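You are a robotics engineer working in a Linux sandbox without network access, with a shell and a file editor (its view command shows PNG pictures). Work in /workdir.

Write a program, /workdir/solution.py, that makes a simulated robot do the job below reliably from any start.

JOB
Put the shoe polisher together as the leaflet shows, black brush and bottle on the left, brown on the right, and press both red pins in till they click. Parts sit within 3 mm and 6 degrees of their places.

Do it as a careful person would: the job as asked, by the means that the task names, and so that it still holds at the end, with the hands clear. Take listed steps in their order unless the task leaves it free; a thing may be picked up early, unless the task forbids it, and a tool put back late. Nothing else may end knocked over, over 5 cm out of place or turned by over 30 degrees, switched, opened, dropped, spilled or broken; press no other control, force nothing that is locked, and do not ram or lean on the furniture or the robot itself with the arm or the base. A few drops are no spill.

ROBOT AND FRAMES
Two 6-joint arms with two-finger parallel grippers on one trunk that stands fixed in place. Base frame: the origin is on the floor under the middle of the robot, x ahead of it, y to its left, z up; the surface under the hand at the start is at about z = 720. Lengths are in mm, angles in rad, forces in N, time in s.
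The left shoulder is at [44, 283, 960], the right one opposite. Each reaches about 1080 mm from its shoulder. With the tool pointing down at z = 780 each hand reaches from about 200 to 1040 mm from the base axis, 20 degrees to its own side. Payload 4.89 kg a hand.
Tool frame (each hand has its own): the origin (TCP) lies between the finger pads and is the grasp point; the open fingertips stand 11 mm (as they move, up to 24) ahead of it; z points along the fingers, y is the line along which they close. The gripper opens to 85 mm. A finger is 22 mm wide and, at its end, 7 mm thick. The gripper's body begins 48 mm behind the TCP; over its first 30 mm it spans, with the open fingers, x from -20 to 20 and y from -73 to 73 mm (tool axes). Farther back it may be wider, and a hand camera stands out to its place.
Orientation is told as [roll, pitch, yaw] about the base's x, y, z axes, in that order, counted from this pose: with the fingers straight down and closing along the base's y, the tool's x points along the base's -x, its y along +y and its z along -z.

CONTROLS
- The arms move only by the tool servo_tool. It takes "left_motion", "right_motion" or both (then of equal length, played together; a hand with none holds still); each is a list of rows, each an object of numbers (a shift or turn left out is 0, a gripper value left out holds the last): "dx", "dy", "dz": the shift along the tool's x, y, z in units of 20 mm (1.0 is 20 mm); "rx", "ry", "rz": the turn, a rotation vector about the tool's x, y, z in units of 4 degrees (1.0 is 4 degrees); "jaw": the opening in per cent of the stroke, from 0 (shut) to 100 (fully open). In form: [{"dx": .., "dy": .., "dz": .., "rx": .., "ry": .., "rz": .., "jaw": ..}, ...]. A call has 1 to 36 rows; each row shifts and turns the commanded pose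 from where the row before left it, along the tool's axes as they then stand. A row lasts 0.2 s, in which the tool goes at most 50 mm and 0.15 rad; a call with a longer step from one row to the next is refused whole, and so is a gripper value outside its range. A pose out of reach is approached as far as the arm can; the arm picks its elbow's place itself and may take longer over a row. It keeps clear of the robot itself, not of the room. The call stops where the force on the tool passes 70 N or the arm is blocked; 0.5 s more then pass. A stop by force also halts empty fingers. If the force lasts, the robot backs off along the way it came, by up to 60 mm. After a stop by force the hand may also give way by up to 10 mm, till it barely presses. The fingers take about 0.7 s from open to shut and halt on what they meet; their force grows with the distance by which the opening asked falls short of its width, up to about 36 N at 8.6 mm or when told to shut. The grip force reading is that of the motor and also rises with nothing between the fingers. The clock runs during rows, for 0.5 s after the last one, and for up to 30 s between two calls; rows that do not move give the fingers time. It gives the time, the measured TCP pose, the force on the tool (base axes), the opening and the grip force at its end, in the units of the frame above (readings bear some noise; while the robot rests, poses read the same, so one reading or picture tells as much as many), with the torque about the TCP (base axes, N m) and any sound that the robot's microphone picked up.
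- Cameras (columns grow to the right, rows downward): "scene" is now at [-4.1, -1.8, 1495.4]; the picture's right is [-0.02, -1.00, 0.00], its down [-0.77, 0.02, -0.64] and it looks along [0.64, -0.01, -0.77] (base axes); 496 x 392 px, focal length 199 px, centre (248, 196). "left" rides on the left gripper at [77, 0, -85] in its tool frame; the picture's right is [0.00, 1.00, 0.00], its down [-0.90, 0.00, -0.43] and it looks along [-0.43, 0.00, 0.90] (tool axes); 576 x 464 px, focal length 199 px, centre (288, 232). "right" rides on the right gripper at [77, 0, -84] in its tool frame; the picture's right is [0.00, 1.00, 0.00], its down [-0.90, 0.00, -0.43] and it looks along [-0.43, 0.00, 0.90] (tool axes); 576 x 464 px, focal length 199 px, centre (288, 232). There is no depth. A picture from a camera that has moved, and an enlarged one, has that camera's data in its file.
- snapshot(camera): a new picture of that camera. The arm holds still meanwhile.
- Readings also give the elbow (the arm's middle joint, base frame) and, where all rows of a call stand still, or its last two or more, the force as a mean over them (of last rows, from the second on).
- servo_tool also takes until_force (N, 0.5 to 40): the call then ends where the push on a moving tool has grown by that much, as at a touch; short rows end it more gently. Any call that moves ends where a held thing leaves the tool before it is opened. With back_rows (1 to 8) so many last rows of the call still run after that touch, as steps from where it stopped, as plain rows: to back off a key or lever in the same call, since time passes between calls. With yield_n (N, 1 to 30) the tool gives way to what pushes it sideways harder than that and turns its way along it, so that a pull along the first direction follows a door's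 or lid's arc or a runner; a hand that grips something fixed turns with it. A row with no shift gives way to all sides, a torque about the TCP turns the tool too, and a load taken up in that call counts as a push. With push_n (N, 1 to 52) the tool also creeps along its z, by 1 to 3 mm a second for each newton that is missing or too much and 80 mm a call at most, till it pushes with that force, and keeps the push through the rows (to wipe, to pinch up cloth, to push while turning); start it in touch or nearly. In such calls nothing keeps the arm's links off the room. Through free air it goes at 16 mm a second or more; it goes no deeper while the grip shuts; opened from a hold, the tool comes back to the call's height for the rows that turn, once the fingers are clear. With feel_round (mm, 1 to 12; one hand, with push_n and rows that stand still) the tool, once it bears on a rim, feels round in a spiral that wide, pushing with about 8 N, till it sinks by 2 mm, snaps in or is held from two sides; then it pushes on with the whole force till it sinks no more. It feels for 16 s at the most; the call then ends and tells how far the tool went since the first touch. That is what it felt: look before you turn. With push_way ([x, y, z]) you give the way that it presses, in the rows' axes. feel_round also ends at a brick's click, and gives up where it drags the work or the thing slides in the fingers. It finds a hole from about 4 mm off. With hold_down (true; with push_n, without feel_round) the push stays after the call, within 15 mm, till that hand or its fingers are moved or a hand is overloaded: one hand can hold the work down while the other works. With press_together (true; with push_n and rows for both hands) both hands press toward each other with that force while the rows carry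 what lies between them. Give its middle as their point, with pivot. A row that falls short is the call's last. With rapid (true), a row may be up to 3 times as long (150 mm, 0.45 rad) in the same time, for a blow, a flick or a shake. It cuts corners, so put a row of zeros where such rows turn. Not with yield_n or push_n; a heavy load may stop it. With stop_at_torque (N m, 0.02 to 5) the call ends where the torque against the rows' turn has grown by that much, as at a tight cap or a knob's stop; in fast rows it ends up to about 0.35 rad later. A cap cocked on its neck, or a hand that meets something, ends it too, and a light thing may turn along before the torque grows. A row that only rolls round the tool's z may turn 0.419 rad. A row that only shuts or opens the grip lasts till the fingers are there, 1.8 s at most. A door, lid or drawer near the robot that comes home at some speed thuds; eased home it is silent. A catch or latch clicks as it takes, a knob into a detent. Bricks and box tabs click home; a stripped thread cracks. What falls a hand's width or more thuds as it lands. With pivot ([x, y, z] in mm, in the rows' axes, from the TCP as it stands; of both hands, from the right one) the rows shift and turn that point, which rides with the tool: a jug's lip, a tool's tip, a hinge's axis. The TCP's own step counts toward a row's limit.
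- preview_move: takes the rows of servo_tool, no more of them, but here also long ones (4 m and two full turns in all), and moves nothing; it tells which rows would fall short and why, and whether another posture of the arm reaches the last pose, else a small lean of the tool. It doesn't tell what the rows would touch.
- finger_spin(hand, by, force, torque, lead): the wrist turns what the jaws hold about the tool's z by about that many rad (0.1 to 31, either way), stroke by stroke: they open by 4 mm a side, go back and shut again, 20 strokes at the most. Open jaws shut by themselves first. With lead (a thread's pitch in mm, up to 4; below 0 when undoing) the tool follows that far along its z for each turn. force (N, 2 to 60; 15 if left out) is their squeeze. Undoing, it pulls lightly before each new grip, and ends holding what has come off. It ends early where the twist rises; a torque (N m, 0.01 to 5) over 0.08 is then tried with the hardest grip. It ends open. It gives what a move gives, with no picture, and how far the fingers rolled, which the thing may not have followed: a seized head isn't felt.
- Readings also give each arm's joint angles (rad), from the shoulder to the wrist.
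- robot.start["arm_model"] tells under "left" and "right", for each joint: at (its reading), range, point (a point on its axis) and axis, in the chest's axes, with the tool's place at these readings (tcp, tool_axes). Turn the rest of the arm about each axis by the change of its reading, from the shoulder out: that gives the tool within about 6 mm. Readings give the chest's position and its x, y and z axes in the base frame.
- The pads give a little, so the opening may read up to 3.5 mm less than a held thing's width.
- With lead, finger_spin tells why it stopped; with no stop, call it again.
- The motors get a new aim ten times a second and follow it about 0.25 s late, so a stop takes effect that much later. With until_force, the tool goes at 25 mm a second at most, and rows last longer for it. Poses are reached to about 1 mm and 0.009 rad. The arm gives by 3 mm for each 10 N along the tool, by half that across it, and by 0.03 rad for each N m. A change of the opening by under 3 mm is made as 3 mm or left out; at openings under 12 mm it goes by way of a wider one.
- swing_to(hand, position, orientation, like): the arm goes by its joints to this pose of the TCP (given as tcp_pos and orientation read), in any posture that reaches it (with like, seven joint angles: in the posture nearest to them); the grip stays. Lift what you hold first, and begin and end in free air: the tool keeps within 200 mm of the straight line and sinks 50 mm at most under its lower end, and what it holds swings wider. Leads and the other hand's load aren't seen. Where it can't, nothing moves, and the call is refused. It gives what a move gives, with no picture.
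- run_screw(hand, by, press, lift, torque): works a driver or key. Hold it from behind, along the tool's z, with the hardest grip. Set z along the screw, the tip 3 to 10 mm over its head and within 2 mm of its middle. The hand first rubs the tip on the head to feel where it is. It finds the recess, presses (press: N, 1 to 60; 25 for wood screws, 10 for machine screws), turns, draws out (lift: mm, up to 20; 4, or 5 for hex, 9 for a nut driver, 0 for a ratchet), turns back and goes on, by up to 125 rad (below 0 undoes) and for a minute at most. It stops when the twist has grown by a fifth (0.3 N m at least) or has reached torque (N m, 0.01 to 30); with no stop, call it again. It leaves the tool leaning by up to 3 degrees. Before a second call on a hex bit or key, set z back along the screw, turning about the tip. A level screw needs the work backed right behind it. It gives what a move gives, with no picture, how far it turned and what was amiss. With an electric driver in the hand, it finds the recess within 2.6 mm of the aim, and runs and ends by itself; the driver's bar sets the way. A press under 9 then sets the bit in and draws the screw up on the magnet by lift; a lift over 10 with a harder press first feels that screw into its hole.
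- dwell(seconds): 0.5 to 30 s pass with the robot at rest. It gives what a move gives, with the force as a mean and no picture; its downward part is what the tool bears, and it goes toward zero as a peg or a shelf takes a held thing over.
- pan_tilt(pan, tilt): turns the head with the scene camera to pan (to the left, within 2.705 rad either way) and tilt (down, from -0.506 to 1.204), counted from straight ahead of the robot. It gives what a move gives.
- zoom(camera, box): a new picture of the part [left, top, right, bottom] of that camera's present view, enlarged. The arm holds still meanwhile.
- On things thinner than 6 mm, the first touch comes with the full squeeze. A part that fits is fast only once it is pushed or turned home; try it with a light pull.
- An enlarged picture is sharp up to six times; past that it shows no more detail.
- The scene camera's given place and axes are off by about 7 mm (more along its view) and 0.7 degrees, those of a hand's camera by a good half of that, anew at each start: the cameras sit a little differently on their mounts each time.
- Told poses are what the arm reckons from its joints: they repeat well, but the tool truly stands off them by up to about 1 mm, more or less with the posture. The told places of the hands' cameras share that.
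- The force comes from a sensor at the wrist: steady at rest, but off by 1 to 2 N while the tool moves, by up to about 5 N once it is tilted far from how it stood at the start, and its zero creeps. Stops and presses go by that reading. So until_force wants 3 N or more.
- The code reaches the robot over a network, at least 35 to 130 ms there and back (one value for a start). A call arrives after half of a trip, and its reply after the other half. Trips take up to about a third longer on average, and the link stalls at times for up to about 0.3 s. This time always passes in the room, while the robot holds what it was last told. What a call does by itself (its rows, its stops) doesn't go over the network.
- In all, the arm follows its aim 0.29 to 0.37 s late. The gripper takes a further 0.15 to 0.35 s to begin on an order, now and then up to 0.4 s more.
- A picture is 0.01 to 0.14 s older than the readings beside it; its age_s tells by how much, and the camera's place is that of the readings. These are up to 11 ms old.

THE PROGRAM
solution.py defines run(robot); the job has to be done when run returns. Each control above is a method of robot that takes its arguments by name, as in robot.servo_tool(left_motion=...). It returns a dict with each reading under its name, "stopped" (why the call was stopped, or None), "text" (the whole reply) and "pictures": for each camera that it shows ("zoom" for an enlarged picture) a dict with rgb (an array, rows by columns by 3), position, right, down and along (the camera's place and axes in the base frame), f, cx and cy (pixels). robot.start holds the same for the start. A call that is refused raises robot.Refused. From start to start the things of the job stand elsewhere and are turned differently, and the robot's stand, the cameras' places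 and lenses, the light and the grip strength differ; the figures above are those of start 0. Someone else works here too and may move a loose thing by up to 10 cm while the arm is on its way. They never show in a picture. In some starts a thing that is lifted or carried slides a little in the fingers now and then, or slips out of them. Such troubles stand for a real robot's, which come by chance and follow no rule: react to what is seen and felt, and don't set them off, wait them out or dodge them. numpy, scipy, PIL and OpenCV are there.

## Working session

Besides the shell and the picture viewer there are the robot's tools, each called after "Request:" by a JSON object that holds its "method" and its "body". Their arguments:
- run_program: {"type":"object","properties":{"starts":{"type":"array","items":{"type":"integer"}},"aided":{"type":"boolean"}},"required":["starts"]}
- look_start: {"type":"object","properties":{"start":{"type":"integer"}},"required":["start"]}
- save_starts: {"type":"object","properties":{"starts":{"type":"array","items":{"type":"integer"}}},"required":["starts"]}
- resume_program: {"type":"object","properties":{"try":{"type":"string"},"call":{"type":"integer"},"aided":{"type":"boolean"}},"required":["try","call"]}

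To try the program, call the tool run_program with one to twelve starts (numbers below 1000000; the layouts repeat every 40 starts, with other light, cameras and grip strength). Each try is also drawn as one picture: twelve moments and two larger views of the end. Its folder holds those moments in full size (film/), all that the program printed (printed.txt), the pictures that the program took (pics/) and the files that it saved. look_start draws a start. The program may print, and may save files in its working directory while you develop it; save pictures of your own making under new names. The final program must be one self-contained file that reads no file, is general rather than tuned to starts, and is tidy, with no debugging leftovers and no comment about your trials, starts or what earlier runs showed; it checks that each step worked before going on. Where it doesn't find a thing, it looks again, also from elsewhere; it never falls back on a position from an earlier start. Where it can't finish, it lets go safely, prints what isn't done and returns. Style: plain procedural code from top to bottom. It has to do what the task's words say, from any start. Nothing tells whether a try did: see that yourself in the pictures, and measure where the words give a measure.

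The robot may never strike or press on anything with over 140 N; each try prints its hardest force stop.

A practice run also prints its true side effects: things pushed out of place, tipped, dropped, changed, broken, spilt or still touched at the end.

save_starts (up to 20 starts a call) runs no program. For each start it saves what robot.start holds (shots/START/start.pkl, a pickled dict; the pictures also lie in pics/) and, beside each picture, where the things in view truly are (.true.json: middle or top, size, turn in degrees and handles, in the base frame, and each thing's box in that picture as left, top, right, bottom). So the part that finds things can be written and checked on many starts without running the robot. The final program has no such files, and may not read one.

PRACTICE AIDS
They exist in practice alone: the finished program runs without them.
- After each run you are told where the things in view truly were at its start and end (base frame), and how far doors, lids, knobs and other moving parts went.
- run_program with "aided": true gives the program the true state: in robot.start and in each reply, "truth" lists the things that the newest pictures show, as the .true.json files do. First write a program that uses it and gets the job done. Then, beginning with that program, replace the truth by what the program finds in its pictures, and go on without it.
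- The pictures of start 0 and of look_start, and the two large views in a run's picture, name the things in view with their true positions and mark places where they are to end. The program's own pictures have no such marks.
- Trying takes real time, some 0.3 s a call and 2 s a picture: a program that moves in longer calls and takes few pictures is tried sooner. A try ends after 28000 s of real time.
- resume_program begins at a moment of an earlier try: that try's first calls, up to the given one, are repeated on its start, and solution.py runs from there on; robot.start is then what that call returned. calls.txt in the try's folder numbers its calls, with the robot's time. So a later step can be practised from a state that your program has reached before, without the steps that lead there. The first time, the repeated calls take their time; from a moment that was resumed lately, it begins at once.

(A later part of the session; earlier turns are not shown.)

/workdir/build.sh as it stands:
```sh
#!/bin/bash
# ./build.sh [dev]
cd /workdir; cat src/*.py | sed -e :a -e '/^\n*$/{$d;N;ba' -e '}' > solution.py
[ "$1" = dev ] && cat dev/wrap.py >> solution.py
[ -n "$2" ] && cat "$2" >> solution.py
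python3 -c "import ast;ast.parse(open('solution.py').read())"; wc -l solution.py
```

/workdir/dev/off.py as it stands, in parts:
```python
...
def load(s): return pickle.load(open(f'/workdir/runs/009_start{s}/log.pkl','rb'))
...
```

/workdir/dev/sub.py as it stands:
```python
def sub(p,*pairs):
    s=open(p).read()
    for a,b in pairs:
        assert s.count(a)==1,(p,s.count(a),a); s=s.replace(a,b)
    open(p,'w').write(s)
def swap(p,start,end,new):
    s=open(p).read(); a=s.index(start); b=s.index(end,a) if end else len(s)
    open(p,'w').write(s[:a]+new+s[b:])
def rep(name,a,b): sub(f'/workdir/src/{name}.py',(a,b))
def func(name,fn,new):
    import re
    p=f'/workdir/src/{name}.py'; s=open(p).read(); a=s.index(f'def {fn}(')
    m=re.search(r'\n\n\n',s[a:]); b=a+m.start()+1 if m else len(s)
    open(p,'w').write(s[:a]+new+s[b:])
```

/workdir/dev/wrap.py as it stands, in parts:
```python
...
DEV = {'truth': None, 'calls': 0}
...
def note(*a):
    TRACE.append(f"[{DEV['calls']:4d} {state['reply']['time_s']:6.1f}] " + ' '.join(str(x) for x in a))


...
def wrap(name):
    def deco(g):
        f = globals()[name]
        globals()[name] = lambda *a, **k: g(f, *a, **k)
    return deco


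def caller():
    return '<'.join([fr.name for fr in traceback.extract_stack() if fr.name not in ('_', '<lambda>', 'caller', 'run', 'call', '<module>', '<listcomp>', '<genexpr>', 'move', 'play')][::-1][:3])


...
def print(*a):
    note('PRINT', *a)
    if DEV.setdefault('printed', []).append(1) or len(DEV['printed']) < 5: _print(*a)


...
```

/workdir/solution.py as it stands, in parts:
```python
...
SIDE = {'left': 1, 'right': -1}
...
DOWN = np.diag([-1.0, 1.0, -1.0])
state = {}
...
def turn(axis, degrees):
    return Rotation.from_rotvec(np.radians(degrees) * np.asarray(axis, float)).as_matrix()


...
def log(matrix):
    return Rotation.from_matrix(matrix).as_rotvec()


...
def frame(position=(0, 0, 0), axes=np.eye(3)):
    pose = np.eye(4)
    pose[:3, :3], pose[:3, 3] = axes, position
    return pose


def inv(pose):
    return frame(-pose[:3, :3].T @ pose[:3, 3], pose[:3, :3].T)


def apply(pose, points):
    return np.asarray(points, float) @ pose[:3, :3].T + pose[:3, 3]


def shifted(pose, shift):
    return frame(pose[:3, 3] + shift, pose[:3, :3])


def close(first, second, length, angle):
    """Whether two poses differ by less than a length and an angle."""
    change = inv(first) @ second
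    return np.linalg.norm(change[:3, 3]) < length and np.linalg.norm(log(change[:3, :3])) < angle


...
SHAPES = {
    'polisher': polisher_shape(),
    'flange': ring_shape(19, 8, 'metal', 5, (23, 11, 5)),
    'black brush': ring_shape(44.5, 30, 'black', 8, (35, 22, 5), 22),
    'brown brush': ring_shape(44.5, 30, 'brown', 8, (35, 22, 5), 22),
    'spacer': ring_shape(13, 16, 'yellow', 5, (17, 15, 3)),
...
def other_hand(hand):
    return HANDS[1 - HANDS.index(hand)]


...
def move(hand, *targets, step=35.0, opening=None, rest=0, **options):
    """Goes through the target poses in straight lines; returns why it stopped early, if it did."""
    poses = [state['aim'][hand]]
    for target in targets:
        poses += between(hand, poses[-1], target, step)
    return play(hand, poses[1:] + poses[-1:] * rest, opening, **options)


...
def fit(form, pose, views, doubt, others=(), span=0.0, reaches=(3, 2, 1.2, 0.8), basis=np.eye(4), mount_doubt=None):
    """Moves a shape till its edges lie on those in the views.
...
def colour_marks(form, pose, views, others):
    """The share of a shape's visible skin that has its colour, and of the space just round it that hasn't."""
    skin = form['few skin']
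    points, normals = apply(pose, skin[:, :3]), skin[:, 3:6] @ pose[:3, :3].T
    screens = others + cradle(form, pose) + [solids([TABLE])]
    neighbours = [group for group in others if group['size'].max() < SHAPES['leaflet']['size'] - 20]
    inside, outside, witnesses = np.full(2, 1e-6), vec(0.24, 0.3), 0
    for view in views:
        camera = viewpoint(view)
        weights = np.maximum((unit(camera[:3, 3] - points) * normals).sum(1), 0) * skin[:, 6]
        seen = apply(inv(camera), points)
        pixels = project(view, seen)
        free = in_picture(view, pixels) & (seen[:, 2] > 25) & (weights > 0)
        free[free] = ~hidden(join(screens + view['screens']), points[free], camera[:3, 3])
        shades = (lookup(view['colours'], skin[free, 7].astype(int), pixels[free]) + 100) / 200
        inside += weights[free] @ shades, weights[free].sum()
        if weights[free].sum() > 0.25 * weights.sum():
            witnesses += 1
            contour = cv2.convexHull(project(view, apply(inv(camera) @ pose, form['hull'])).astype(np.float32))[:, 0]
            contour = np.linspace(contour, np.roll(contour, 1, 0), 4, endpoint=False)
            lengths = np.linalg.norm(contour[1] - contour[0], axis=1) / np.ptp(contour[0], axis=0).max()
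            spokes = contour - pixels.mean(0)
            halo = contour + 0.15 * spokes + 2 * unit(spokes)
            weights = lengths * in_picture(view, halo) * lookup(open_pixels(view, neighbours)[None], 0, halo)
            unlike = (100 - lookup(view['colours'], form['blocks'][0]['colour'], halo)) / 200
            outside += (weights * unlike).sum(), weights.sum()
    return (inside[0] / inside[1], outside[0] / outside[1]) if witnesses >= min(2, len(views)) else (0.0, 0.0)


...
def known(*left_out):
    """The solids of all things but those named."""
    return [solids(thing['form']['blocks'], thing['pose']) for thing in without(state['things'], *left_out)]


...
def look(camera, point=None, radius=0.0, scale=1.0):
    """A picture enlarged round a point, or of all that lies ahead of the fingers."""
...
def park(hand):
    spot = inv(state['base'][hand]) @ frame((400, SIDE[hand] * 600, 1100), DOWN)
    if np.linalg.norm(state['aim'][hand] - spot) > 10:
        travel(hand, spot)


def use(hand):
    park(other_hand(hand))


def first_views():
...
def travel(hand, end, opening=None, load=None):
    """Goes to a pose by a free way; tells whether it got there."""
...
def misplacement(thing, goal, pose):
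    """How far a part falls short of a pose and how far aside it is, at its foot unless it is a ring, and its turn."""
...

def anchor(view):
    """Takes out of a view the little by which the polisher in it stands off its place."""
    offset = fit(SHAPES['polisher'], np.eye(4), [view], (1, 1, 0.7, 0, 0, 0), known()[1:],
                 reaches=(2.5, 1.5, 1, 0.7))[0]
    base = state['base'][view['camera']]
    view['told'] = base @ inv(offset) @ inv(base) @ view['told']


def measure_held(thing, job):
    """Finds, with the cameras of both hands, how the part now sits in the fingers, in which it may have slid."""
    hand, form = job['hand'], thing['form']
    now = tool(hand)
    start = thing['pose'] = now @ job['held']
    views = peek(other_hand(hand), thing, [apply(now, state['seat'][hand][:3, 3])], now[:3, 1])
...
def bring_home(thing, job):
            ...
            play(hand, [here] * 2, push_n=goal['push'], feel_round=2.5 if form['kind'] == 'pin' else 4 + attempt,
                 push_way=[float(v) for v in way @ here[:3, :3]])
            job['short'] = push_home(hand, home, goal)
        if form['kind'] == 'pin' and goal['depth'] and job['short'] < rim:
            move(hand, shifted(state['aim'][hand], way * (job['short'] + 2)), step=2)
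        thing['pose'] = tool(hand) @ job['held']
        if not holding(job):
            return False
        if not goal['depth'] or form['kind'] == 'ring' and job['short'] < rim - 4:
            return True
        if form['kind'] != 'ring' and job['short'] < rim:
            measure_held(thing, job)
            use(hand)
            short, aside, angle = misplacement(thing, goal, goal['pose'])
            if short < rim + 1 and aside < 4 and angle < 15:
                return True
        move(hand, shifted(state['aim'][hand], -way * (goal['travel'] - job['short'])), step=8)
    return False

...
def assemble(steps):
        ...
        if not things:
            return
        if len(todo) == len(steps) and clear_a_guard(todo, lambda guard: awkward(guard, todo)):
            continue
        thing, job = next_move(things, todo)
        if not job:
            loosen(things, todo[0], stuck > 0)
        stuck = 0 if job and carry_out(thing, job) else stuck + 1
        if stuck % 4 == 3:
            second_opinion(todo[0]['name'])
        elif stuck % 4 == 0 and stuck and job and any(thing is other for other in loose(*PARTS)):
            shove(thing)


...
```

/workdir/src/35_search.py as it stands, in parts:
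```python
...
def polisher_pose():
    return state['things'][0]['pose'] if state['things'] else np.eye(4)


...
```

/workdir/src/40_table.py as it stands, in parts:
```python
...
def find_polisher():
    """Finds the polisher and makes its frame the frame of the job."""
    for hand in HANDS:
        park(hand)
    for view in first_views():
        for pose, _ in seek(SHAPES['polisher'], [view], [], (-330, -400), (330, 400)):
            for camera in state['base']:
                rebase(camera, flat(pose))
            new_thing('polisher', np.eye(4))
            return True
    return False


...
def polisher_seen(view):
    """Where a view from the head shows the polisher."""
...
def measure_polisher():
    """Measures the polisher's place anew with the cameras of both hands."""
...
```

```bash
cd /workdir && export OMP_NUM_THREADS=1 && cat > v/e.py <<'E'
exec(open('/workdir/dev/sub.py').read())
func('60_job','anchor','''def anchor(view):
    """Takes out of a view the little by which the polisher in it stands off its place; tells whether that is all."""
    place, base = polisher_pose(), state['base'][view['camera']]
    seen, support, _ = fit(SHAPES['polisher'], place, [view], (1, 1, 0.7, 0, 0, 0), known()[1:],
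                           reaches=(2.5, 1.5, 1, 0.7))
    view['told'] = base @ place @ inv(seen) @ inv(base) @ view['told']
    return support > 0.55


def polisher_stands():
    """Whether the head's camera sees the polisher where it was."""
    return close(polisher_seen(look('scene', apply(polisher_pose(), 20 * Z), 200)), polisher_pose(), 3, 0.025)
''')
rep('60_job','''    for view in views:
        anchor(view)
''','''    job['adrift'] = not any([anchor(view) for view in views])
''')
rep('60_job','''        use(hand)
        if again and close(ready''','''        use(hand)
        if job.get('adrift') and not polisher_stands():
            return False
        if again and close(ready''')
rep('60_job','''        if not goal['depth'] or form['kind'] == 'ring' and job['short'] < rim - 4:
            return True
''','''        threaded = form['kind'] == 'ring' and job['short'] < rim - 4 and misplacement(thing, goal, goal['pose'])[1] < 9
        if not goal['depth'] or threaded:
            return True
''')
rep('60_job','''        if stuck % 4 == 3:
''','''        if stuck % 4 == 2:
            measure_polisher()
        elif stuck % 4 == 3:
''')
E
python3 v/e.py && cat >> dev/wrap.py <<'E'


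@wrap('measure_polisher')
def _(f):
    d = lambda p: (p[:3, 3].round(2).tolist(), round(float(np.degrees(log(p[:3, :3])[2])), 2))
    was = polisher_pose(); f()
    note('NOTE polisher', d(was), '->', d(polisher_pose()), [(t['centre'], t.get('yaw')) for t in DEV['truth'] or [] if 'polisher' in t['name']], caller())


@wrap('polisher_stands')
def _(f):
    out = f(); note('NOTE polisher stands', out); return out
E
cat > v/bump.py <<'E'


def bump(hand, length):
    use_later = dict(state['aim'])
    side = SIDE[hand]
    start = polisher_pose() @ frame((-75, side * 42, 70), turn(Z, 90 * side) @ DOWN)
    travel(hand, shifted(start, 70 * Z), opening=0); move(hand, start)
    move(hand, shifted(start, polisher_pose()[:3, 0] * (9 + length)), step=4, until_force=40)
    move(hand, start, shifted(start, 90 * Z)); park(hand)
    note('NOTE bumped', hand)


@wrap('keep_watch')
def _(f):
    DEV['n'] = DEV.get('n', 0) + 1
    if DEV['n'] in (2, 12, 16): measure_polisher()
    if DEV['n'] == 4: bump('left', 25)
    if DEV['n'] == 13: bump('right', 12)
    f()


@wrap('line_up')
def _(f, thing, job):
    if thing['name'] == 'spacer' and not DEV.get('bumped'):
        DEV['bumped'] = True
        bump(other_hand(job['hand']), 20)
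    return f(thing, job)
E
./build.sh && awk 'length>120' solution.py; python3 dev/lint.py; ./build.sh dev v/bump.py; cat dev/brief.sh; cat dev/odd.py; python3 - <<'E'
import json,glob
f=glob.glob('/workdir/shots/0/pics/*scene*.true.json')[0]; t=json.load(open(f)); print([x for x in (t if isinstance(t,list) else t['things']) if 'polisher' in x['name']])
E
```

```text
2213 solution.py
unused top ['run']
dups []
shape shadows {'flat'}
2424 solution.py
#!/bin/bash
# brief.sh RUNPREFIX : only the notable lines
for d in /workdir/runs/$1*/; do n=$(basename $d); echo "== $n"; /workdir/dev/tr.sh $n odd 150 | grep -v -e calib -e ' PLAN ' -e memory -e 'held ' -e ' True mark' | head -${2:-14}; done
"""Only the lines of a trace that are out of the ordinary."""
import re, sys
for l in open(sys.argv[1]):
    l = l.rstrip()
    m = re.search(r'truth-est \[([^\]]*)\]', l)
    err = max(abs(float(v)) for v in m.group(1).split()) if m else 0
    if ' PLAN ' in l:
        m = re.match(r"(\[.*?\] PLAN \d+ \S+) \('([a-z ]+)', array\((.*?)\)\) \('(\w+)', 'cost (\S+) lean (\S+) to', array\((.*?)\)", l)
        print(f"{m[1]} {m[2]} {m[3]} {m[4]} c{m[5]} {m[6]} to {m[7]}".replace(',', '') if m else l)
    elif 'confirm ' in l and (' False ' in l or err > 2) or ' held ' in l and err > (1.2 if 'pin' in l else 2): print(l)
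    elif re.search(r'FOUND|Error|File|thud|crack|slip|left the|feel_|NOTE', l) or 'PRINT' in l and 'off by' not in l: print(l)
    elif 'stopped' in l and 'push_home' not in l and 'press_pin' not in l: print(l)
[]
```

```bash
cd /workdir && export OMP_NUM_THREADS=1 && sed -i 's/\bdef flat(pose)/def levelled(pose)/; s/flat(pose)/levelled(pose)/g' src/*.py && grep -n "levelled\|flat" src/*.py | cut -c1-150; ./build.sh && awk 'length>120' solution.py; python3 dev/lint.py; ./build.sh dev v/bump.py
```

```text
src/10_base.py:73:def levelled(pose):
src/15_shapes.py:163:        axes, flat = piece['pose'][:3, :3], piece['half'][2] == 0
src/15_shapes.py:166:        edges.append(rows[distance(solids(others), rows[:, 0]) > 1.1] if others and not flat else rows)
src/15_shapes.py:167:        if not flat:
src/35_search.py:25:    """Where in a view no known thing is; what is flat doesn't count."""
src/40_table.py:102:                rebase(camera, levelled(pose))
src/40_table.py:347:    change = levelled(pose) @ inv(polisher_pose())
2213 solution.py
unused top ['run']
dups []
2424 solution.py
```

Request:
{"method": "run_program", "body": {"starts": [33,136,137,138], "aided": true}}

```text
start 33: the program ran to its end; ended at 1745 s after 851 calls; force stops 2, the hardest at 70 N; side effects: none; picture: runs/043_start33/film.png
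truly, at the start (base frame, mm): metal flange middle [735.0, 270.0, 747.0], turned 0.0 degrees; black brush wheel middle [845.0, 315.0, 772.0], turned 0.0 degrees; yellow spacer middle [735.0, 370.0, 742.0], turned 180.0 degrees; felt buff middle [845.0, 382.0, 771.0], turned -2.0 degrees; metal flange middle [735.0, 320.0, 747.0], turned 0.0 degrees; green splash guard middle [779.0, 208.0, 743.0], turned -54.0 degrees; black cream bottle middle [571.0, 270.0, 766.0], turned 162.0 degrees; metal flange middle [735.0, -310.0, 747.0], turned 0.0 degrees; brown brush wheel middle [845.0, -355.0, 772.0], turned 0.0 degrees; felt buff middle [845.0, -422.0, 771.0], turned -2.0 degrees; metal flange middle [735.0, -360.0, 747.0], turned 0.0 degrees; green splash guard middle [908.0, -65.0, 731.0], turned 120.0 degrees; brown cream bottle middle [629.0, -206.0, 766.0], turned 76.0 degrees; red locking pin middle [653.0, 458.0, 727.0], turned -82.0 degrees; red locking pin middle [650.0, -324.0, 736.0], turned 180.0 degrees; shoe polisher middle [750.0, -20.0, 777.0], turned -90.0 degrees
truly, at the end (base frame, mm): metal flange middle [755.0, 58.0, 795.0], turned -180.0 degrees; black brush wheel middle [755.0, 77.0, 795.0], turned -180.0 degrees; yellow spacer middle [755.0, 100.0, 795.0], turned -180.0 degrees; felt buff middle [755.0, 119.0, 795.0], turned -180.0 degrees; metal flange middle [755.0, 134.0, 795.0], turned 0.0 degrees; green splash guard middle [791.0, 96.0, 803.0], turned -90.0 degrees; black cream bottle middle [755.0, 8.0, 844.0], turned 163.0 degrees; metal flange middle [755.0, -98.0, 795.0], turned -180.0 degrees; brown brush wheel middle [755.0, -117.0, 795.0], turned 0.0 degrees; yellow spacer middle [755.0, -140.0, 795.0], turned 0.0 degrees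; felt buff middle [755.0, -159.0, 795.0], turned -180.0 degrees; metal flange middle [755.0, -174.0, 795.0], turned 0.0 degrees; green splash guard middle [791.0, -136.0, 803.0], turned -90.0 degrees; brown cream bottle middle [756.0, -49.0, 844.0], turned 58.0 degrees; red locking pin middle [755.0, 146.0, 799.0], turned -75.0 degrees; red locking pin middle [755.0, -187.0, 799.0], turned -87.0 degrees
The brown bottle slipped out of the fingers.

start 136: the program ran to its end; ended at 1572 s after 766 calls; force stops 2, the hardest at 70 N; side effects: none; picture: runs/043_start136/film.png
truly, at the start (base frame, mm): metal flange middle [735.0, 317.0, 748.0], turned 90.0 degrees; black brush wheel middle [845.0, 365.0, 772.0], turned -1.0 degrees; yellow spacer middle [735.0, 420.0, 742.0], turned 180.0 degrees; felt buff middle [845.0, 432.0, 771.0], turned -1.0 degrees; metal flange middle [735.0, 372.0, 748.0], turned -90.0 degrees; green splash guard middle [776.0, 308.0, 741.0], turned -148.0 degrees; black cream bottle middle [599.0, 350.0, 766.0], turned -2.0 degrees; metal flange middle [735.0, -260.0, 747.0], turned 0.0 degrees; brown brush wheel middle [845.0, -305.0, 772.0], turned 0.0 degrees; yellow spacer middle [735.0, -360.0, 742.0], turned 180.0 degrees; felt buff middle [845.0, -372.0, 771.0], turned -1.0 degrees; metal flange middle [735.0, -310.0, 747.0], turned 0.0 degrees; green splash guard middle [869.0, -213.0, 789.0], turned -90.0 degrees; brown cream bottle middle [635.0, -237.0, 766.0], turned 178.0 degrees; red locking pin middle [693.0, 368.0, 736.0], turned -62.0 degrees; red locking pin middle [688.0, -324.0, 736.0], turned 45.0 degrees
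truly, at the end (base frame, mm): black brush wheel middle [756.0, 127.0, 795.0], turned 180.0 degrees; yellow spacer middle [757.0, 150.0, 795.0], turned 0.0 degrees; felt buff middle [756.0, 169.0, 795.0], turned 180.0 degrees; metal flange middle [756.0, 184.0, 795.0], turned 0.0 degrees; green splash guard middle [792.0, 146.0, 803.0], turned -90.0 degrees; black cream bottle middle [757.0, 59.0, 844.0], turned 3.0 degrees; metal flange middle [756.0, -48.0, 795.0], turned 0.0 degrees; brown brush wheel middle [756.0, -67.0, 795.0], turned 180.0 degrees; yellow spacer middle [756.0, -90.0, 795.0], turned 0.0 degrees; felt buff middle [756.0, -109.0, 795.0], turned 0.0 degrees; metal flange middle [756.0, -124.0, 795.0], turned 180.0 degrees; green splash guard middle [792.0, -86.0, 803.0], turned -90.0 degrees; brown cream bottle middle [757.0, 2.0, 844.0], turned 172.0 degrees; red locking pin middle [756.0, 197.0, 799.0], turned 76.0 degrees; red locking pin middle [756.0, -136.0, 799.0], turned -63.0 degrees; nailbrush middle [665.0, -550.0, 741.0], turned -84.0 degrees

start 137: the program ran to its end; ended at 2164 s after 1117 calls; force stops 1, the hardest at 70 N; side effects: none; picture: runs/043_start137/film.png
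truly, at the start (base frame, mm): metal flange middle [635.0, 270.0, 747.0], turned 0.0 degrees; black brush wheel middle [745.0, 315.0, 772.0], turned 0.0 degrees; yellow spacer middle [635.0, 370.0, 742.0], turned 180.0 degrees; felt buff middle [745.0, 382.0, 771.0], turned 0.0 degrees; metal flange middle [635.0, 320.0, 747.0], turned 0.0 degrees; green splash guard middle [779.0, 164.0, 738.0], turned -114.0 degrees; black cream bottle middle [470.0, 321.0, 766.0], turned -86.0 degrees; metal flange middle [635.0, -310.0, 747.0], turned 0.0 degrees; brown brush wheel middle [745.0, -355.0, 772.0], turned 0.0 degrees; yellow spacer middle [635.0, -410.0, 742.0], turned 180.0 degrees; felt buff middle [745.0, -422.0, 771.0], turned 0.0 degrees; metal flange middle [635.0, -360.0, 747.0], turned 0.0 degrees; green splash guard middle [769.0, -263.0, 789.0], turned -90.0 degrees; brown cream bottle middle [528.0, -167.0, 766.0], turned 97.0 degrees; red locking pin middle [585.0, 393.0, 736.0], turned -61.0 degrees; red locking pin middle [511.0, -332.0, 736.0], turned -24.0 degrees
truly, at the end (base frame, mm): metal flange middle [666.0, 57.0, 795.0], turned 0.0 degrees; black brush wheel middle [666.0, 76.0, 795.0], turned 0.0 degrees; yellow spacer middle [666.0, 99.0, 795.0], turned 180.0 degrees; felt buff middle [666.0, 118.0, 795.0], turned 180.0 degrees; metal flange middle [666.0, 133.0, 795.0], turned 180.0 degrees; green splash guard middle [823.0, 164.0, 766.0], turned -86.0 degrees; black cream bottle middle [665.0, 8.0, 844.0], turned -81.0 degrees; metal flange middle [665.0, -99.0, 795.0], turned 180.0 degrees; brown brush wheel middle [665.0, -118.0, 795.0], turned 180.0 degrees; yellow spacer middle [665.0, -141.0, 795.0], turned 0.0 degrees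; felt buff middle [664.0, -160.0, 795.0], turned 180.0 degrees; metal flange middle [664.0, -175.0, 795.0], turned 0.0 degrees; green splash guard middle [700.0, -137.0, 803.0], turned -90.0 degrees; brown cream bottle middle [666.0, -50.0, 844.0], turned 90.0 degrees; red locking pin middle [666.0, 146.0, 799.0], turned 112.0 degrees; red locking pin middle [664.0, -187.0, 799.0], turned -140.0 degrees
The guard slipped out of the fingers.
Not done: the guard on the left is not fitted.

start 138: the program ran to its end; ended at 1518 s after 753 calls; force stops 1, the hardest at 70 N; side effects: none; picture: runs/043_start138/film.png
truly, at the start (base frame, mm): metal flange middle [635.0, 170.0, 747.0], turned 0.0 degrees; black brush wheel middle [745.0, 215.0, 772.0], turned 0.0 degrees; yellow spacer middle [635.0, 270.0, 742.0], turned 180.0 degrees; felt buff middle [745.0, 282.0, 771.0], turned 2.0 degrees; metal flange middle [635.0, 220.0, 747.0], turned 0.0 degrees; green splash guard middle [789.0, -88.0, 739.0], turned -127.0 degrees; black cream bottle middle [480.0, 63.0, 766.0], turned 156.0 degrees; metal flange middle [635.0, -410.0, 747.0], turned 0.0 degrees; brown brush wheel middle [745.0, -455.0, 772.0], turned 0.0 degrees; yellow spacer middle [635.0, -510.0, 742.0], turned 180.0 degrees; felt buff middle [745.0, -522.0, 771.0], turned 2.0 degrees; metal flange middle [635.0, -460.0, 747.0], turned 0.0 degrees; green splash guard middle [763.0, -359.0, 739.0], turned -175.0 degrees; brown cream bottle middle [527.0, -413.0, 766.0], turned 1.0 degrees; red locking pin middle [547.0, 252.0, 736.0], turned 98.0 degrees; red locking pin middle [587.0, -471.0, 736.0], turned 83.0 degrees
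truly, at the end (base frame, mm): metal flange middle [655.0, -43.0, 795.0], turned 0.0 degrees; black brush wheel middle [655.0, -24.0, 795.0], turned 0.0 degrees; yellow spacer middle [655.0, -1.0, 795.0], turned 180.0 degrees; felt buff middle [655.0, 18.0, 795.0], turned 180.0 degrees; metal flange middle [655.0, 33.0, 795.0], turned 0.0 degrees; green splash guard middle [690.0, -237.0, 803.0], turned -90.0 degrees; black cream bottle middle [655.0, -92.0, 844.0], turned 152.0 degrees; metal flange middle [655.0, -199.0, 795.0], turned 0.0 degrees; brown brush wheel middle [655.0, -218.0, 795.0], turned 0.0 degrees; yellow spacer middle [655.0, -241.0, 795.0], turned 0.0 degrees; felt buff middle [654.0, -260.0, 795.0], turned 180.0 degrees; metal flange middle [654.0, -275.0, 795.0], turned 180.0 degrees; green splash guard middle [691.0, -4.0, 803.0], turned -90.0 degrees; brown cream bottle middle [655.0, -149.0, 844.0], turned 0.0 degrees; red locking pin middle [655.0, 46.0, 799.0], turned 152.0 degrees; red locking pin middle [654.0, -287.0, 799.0], turned -45.0 degrees
```

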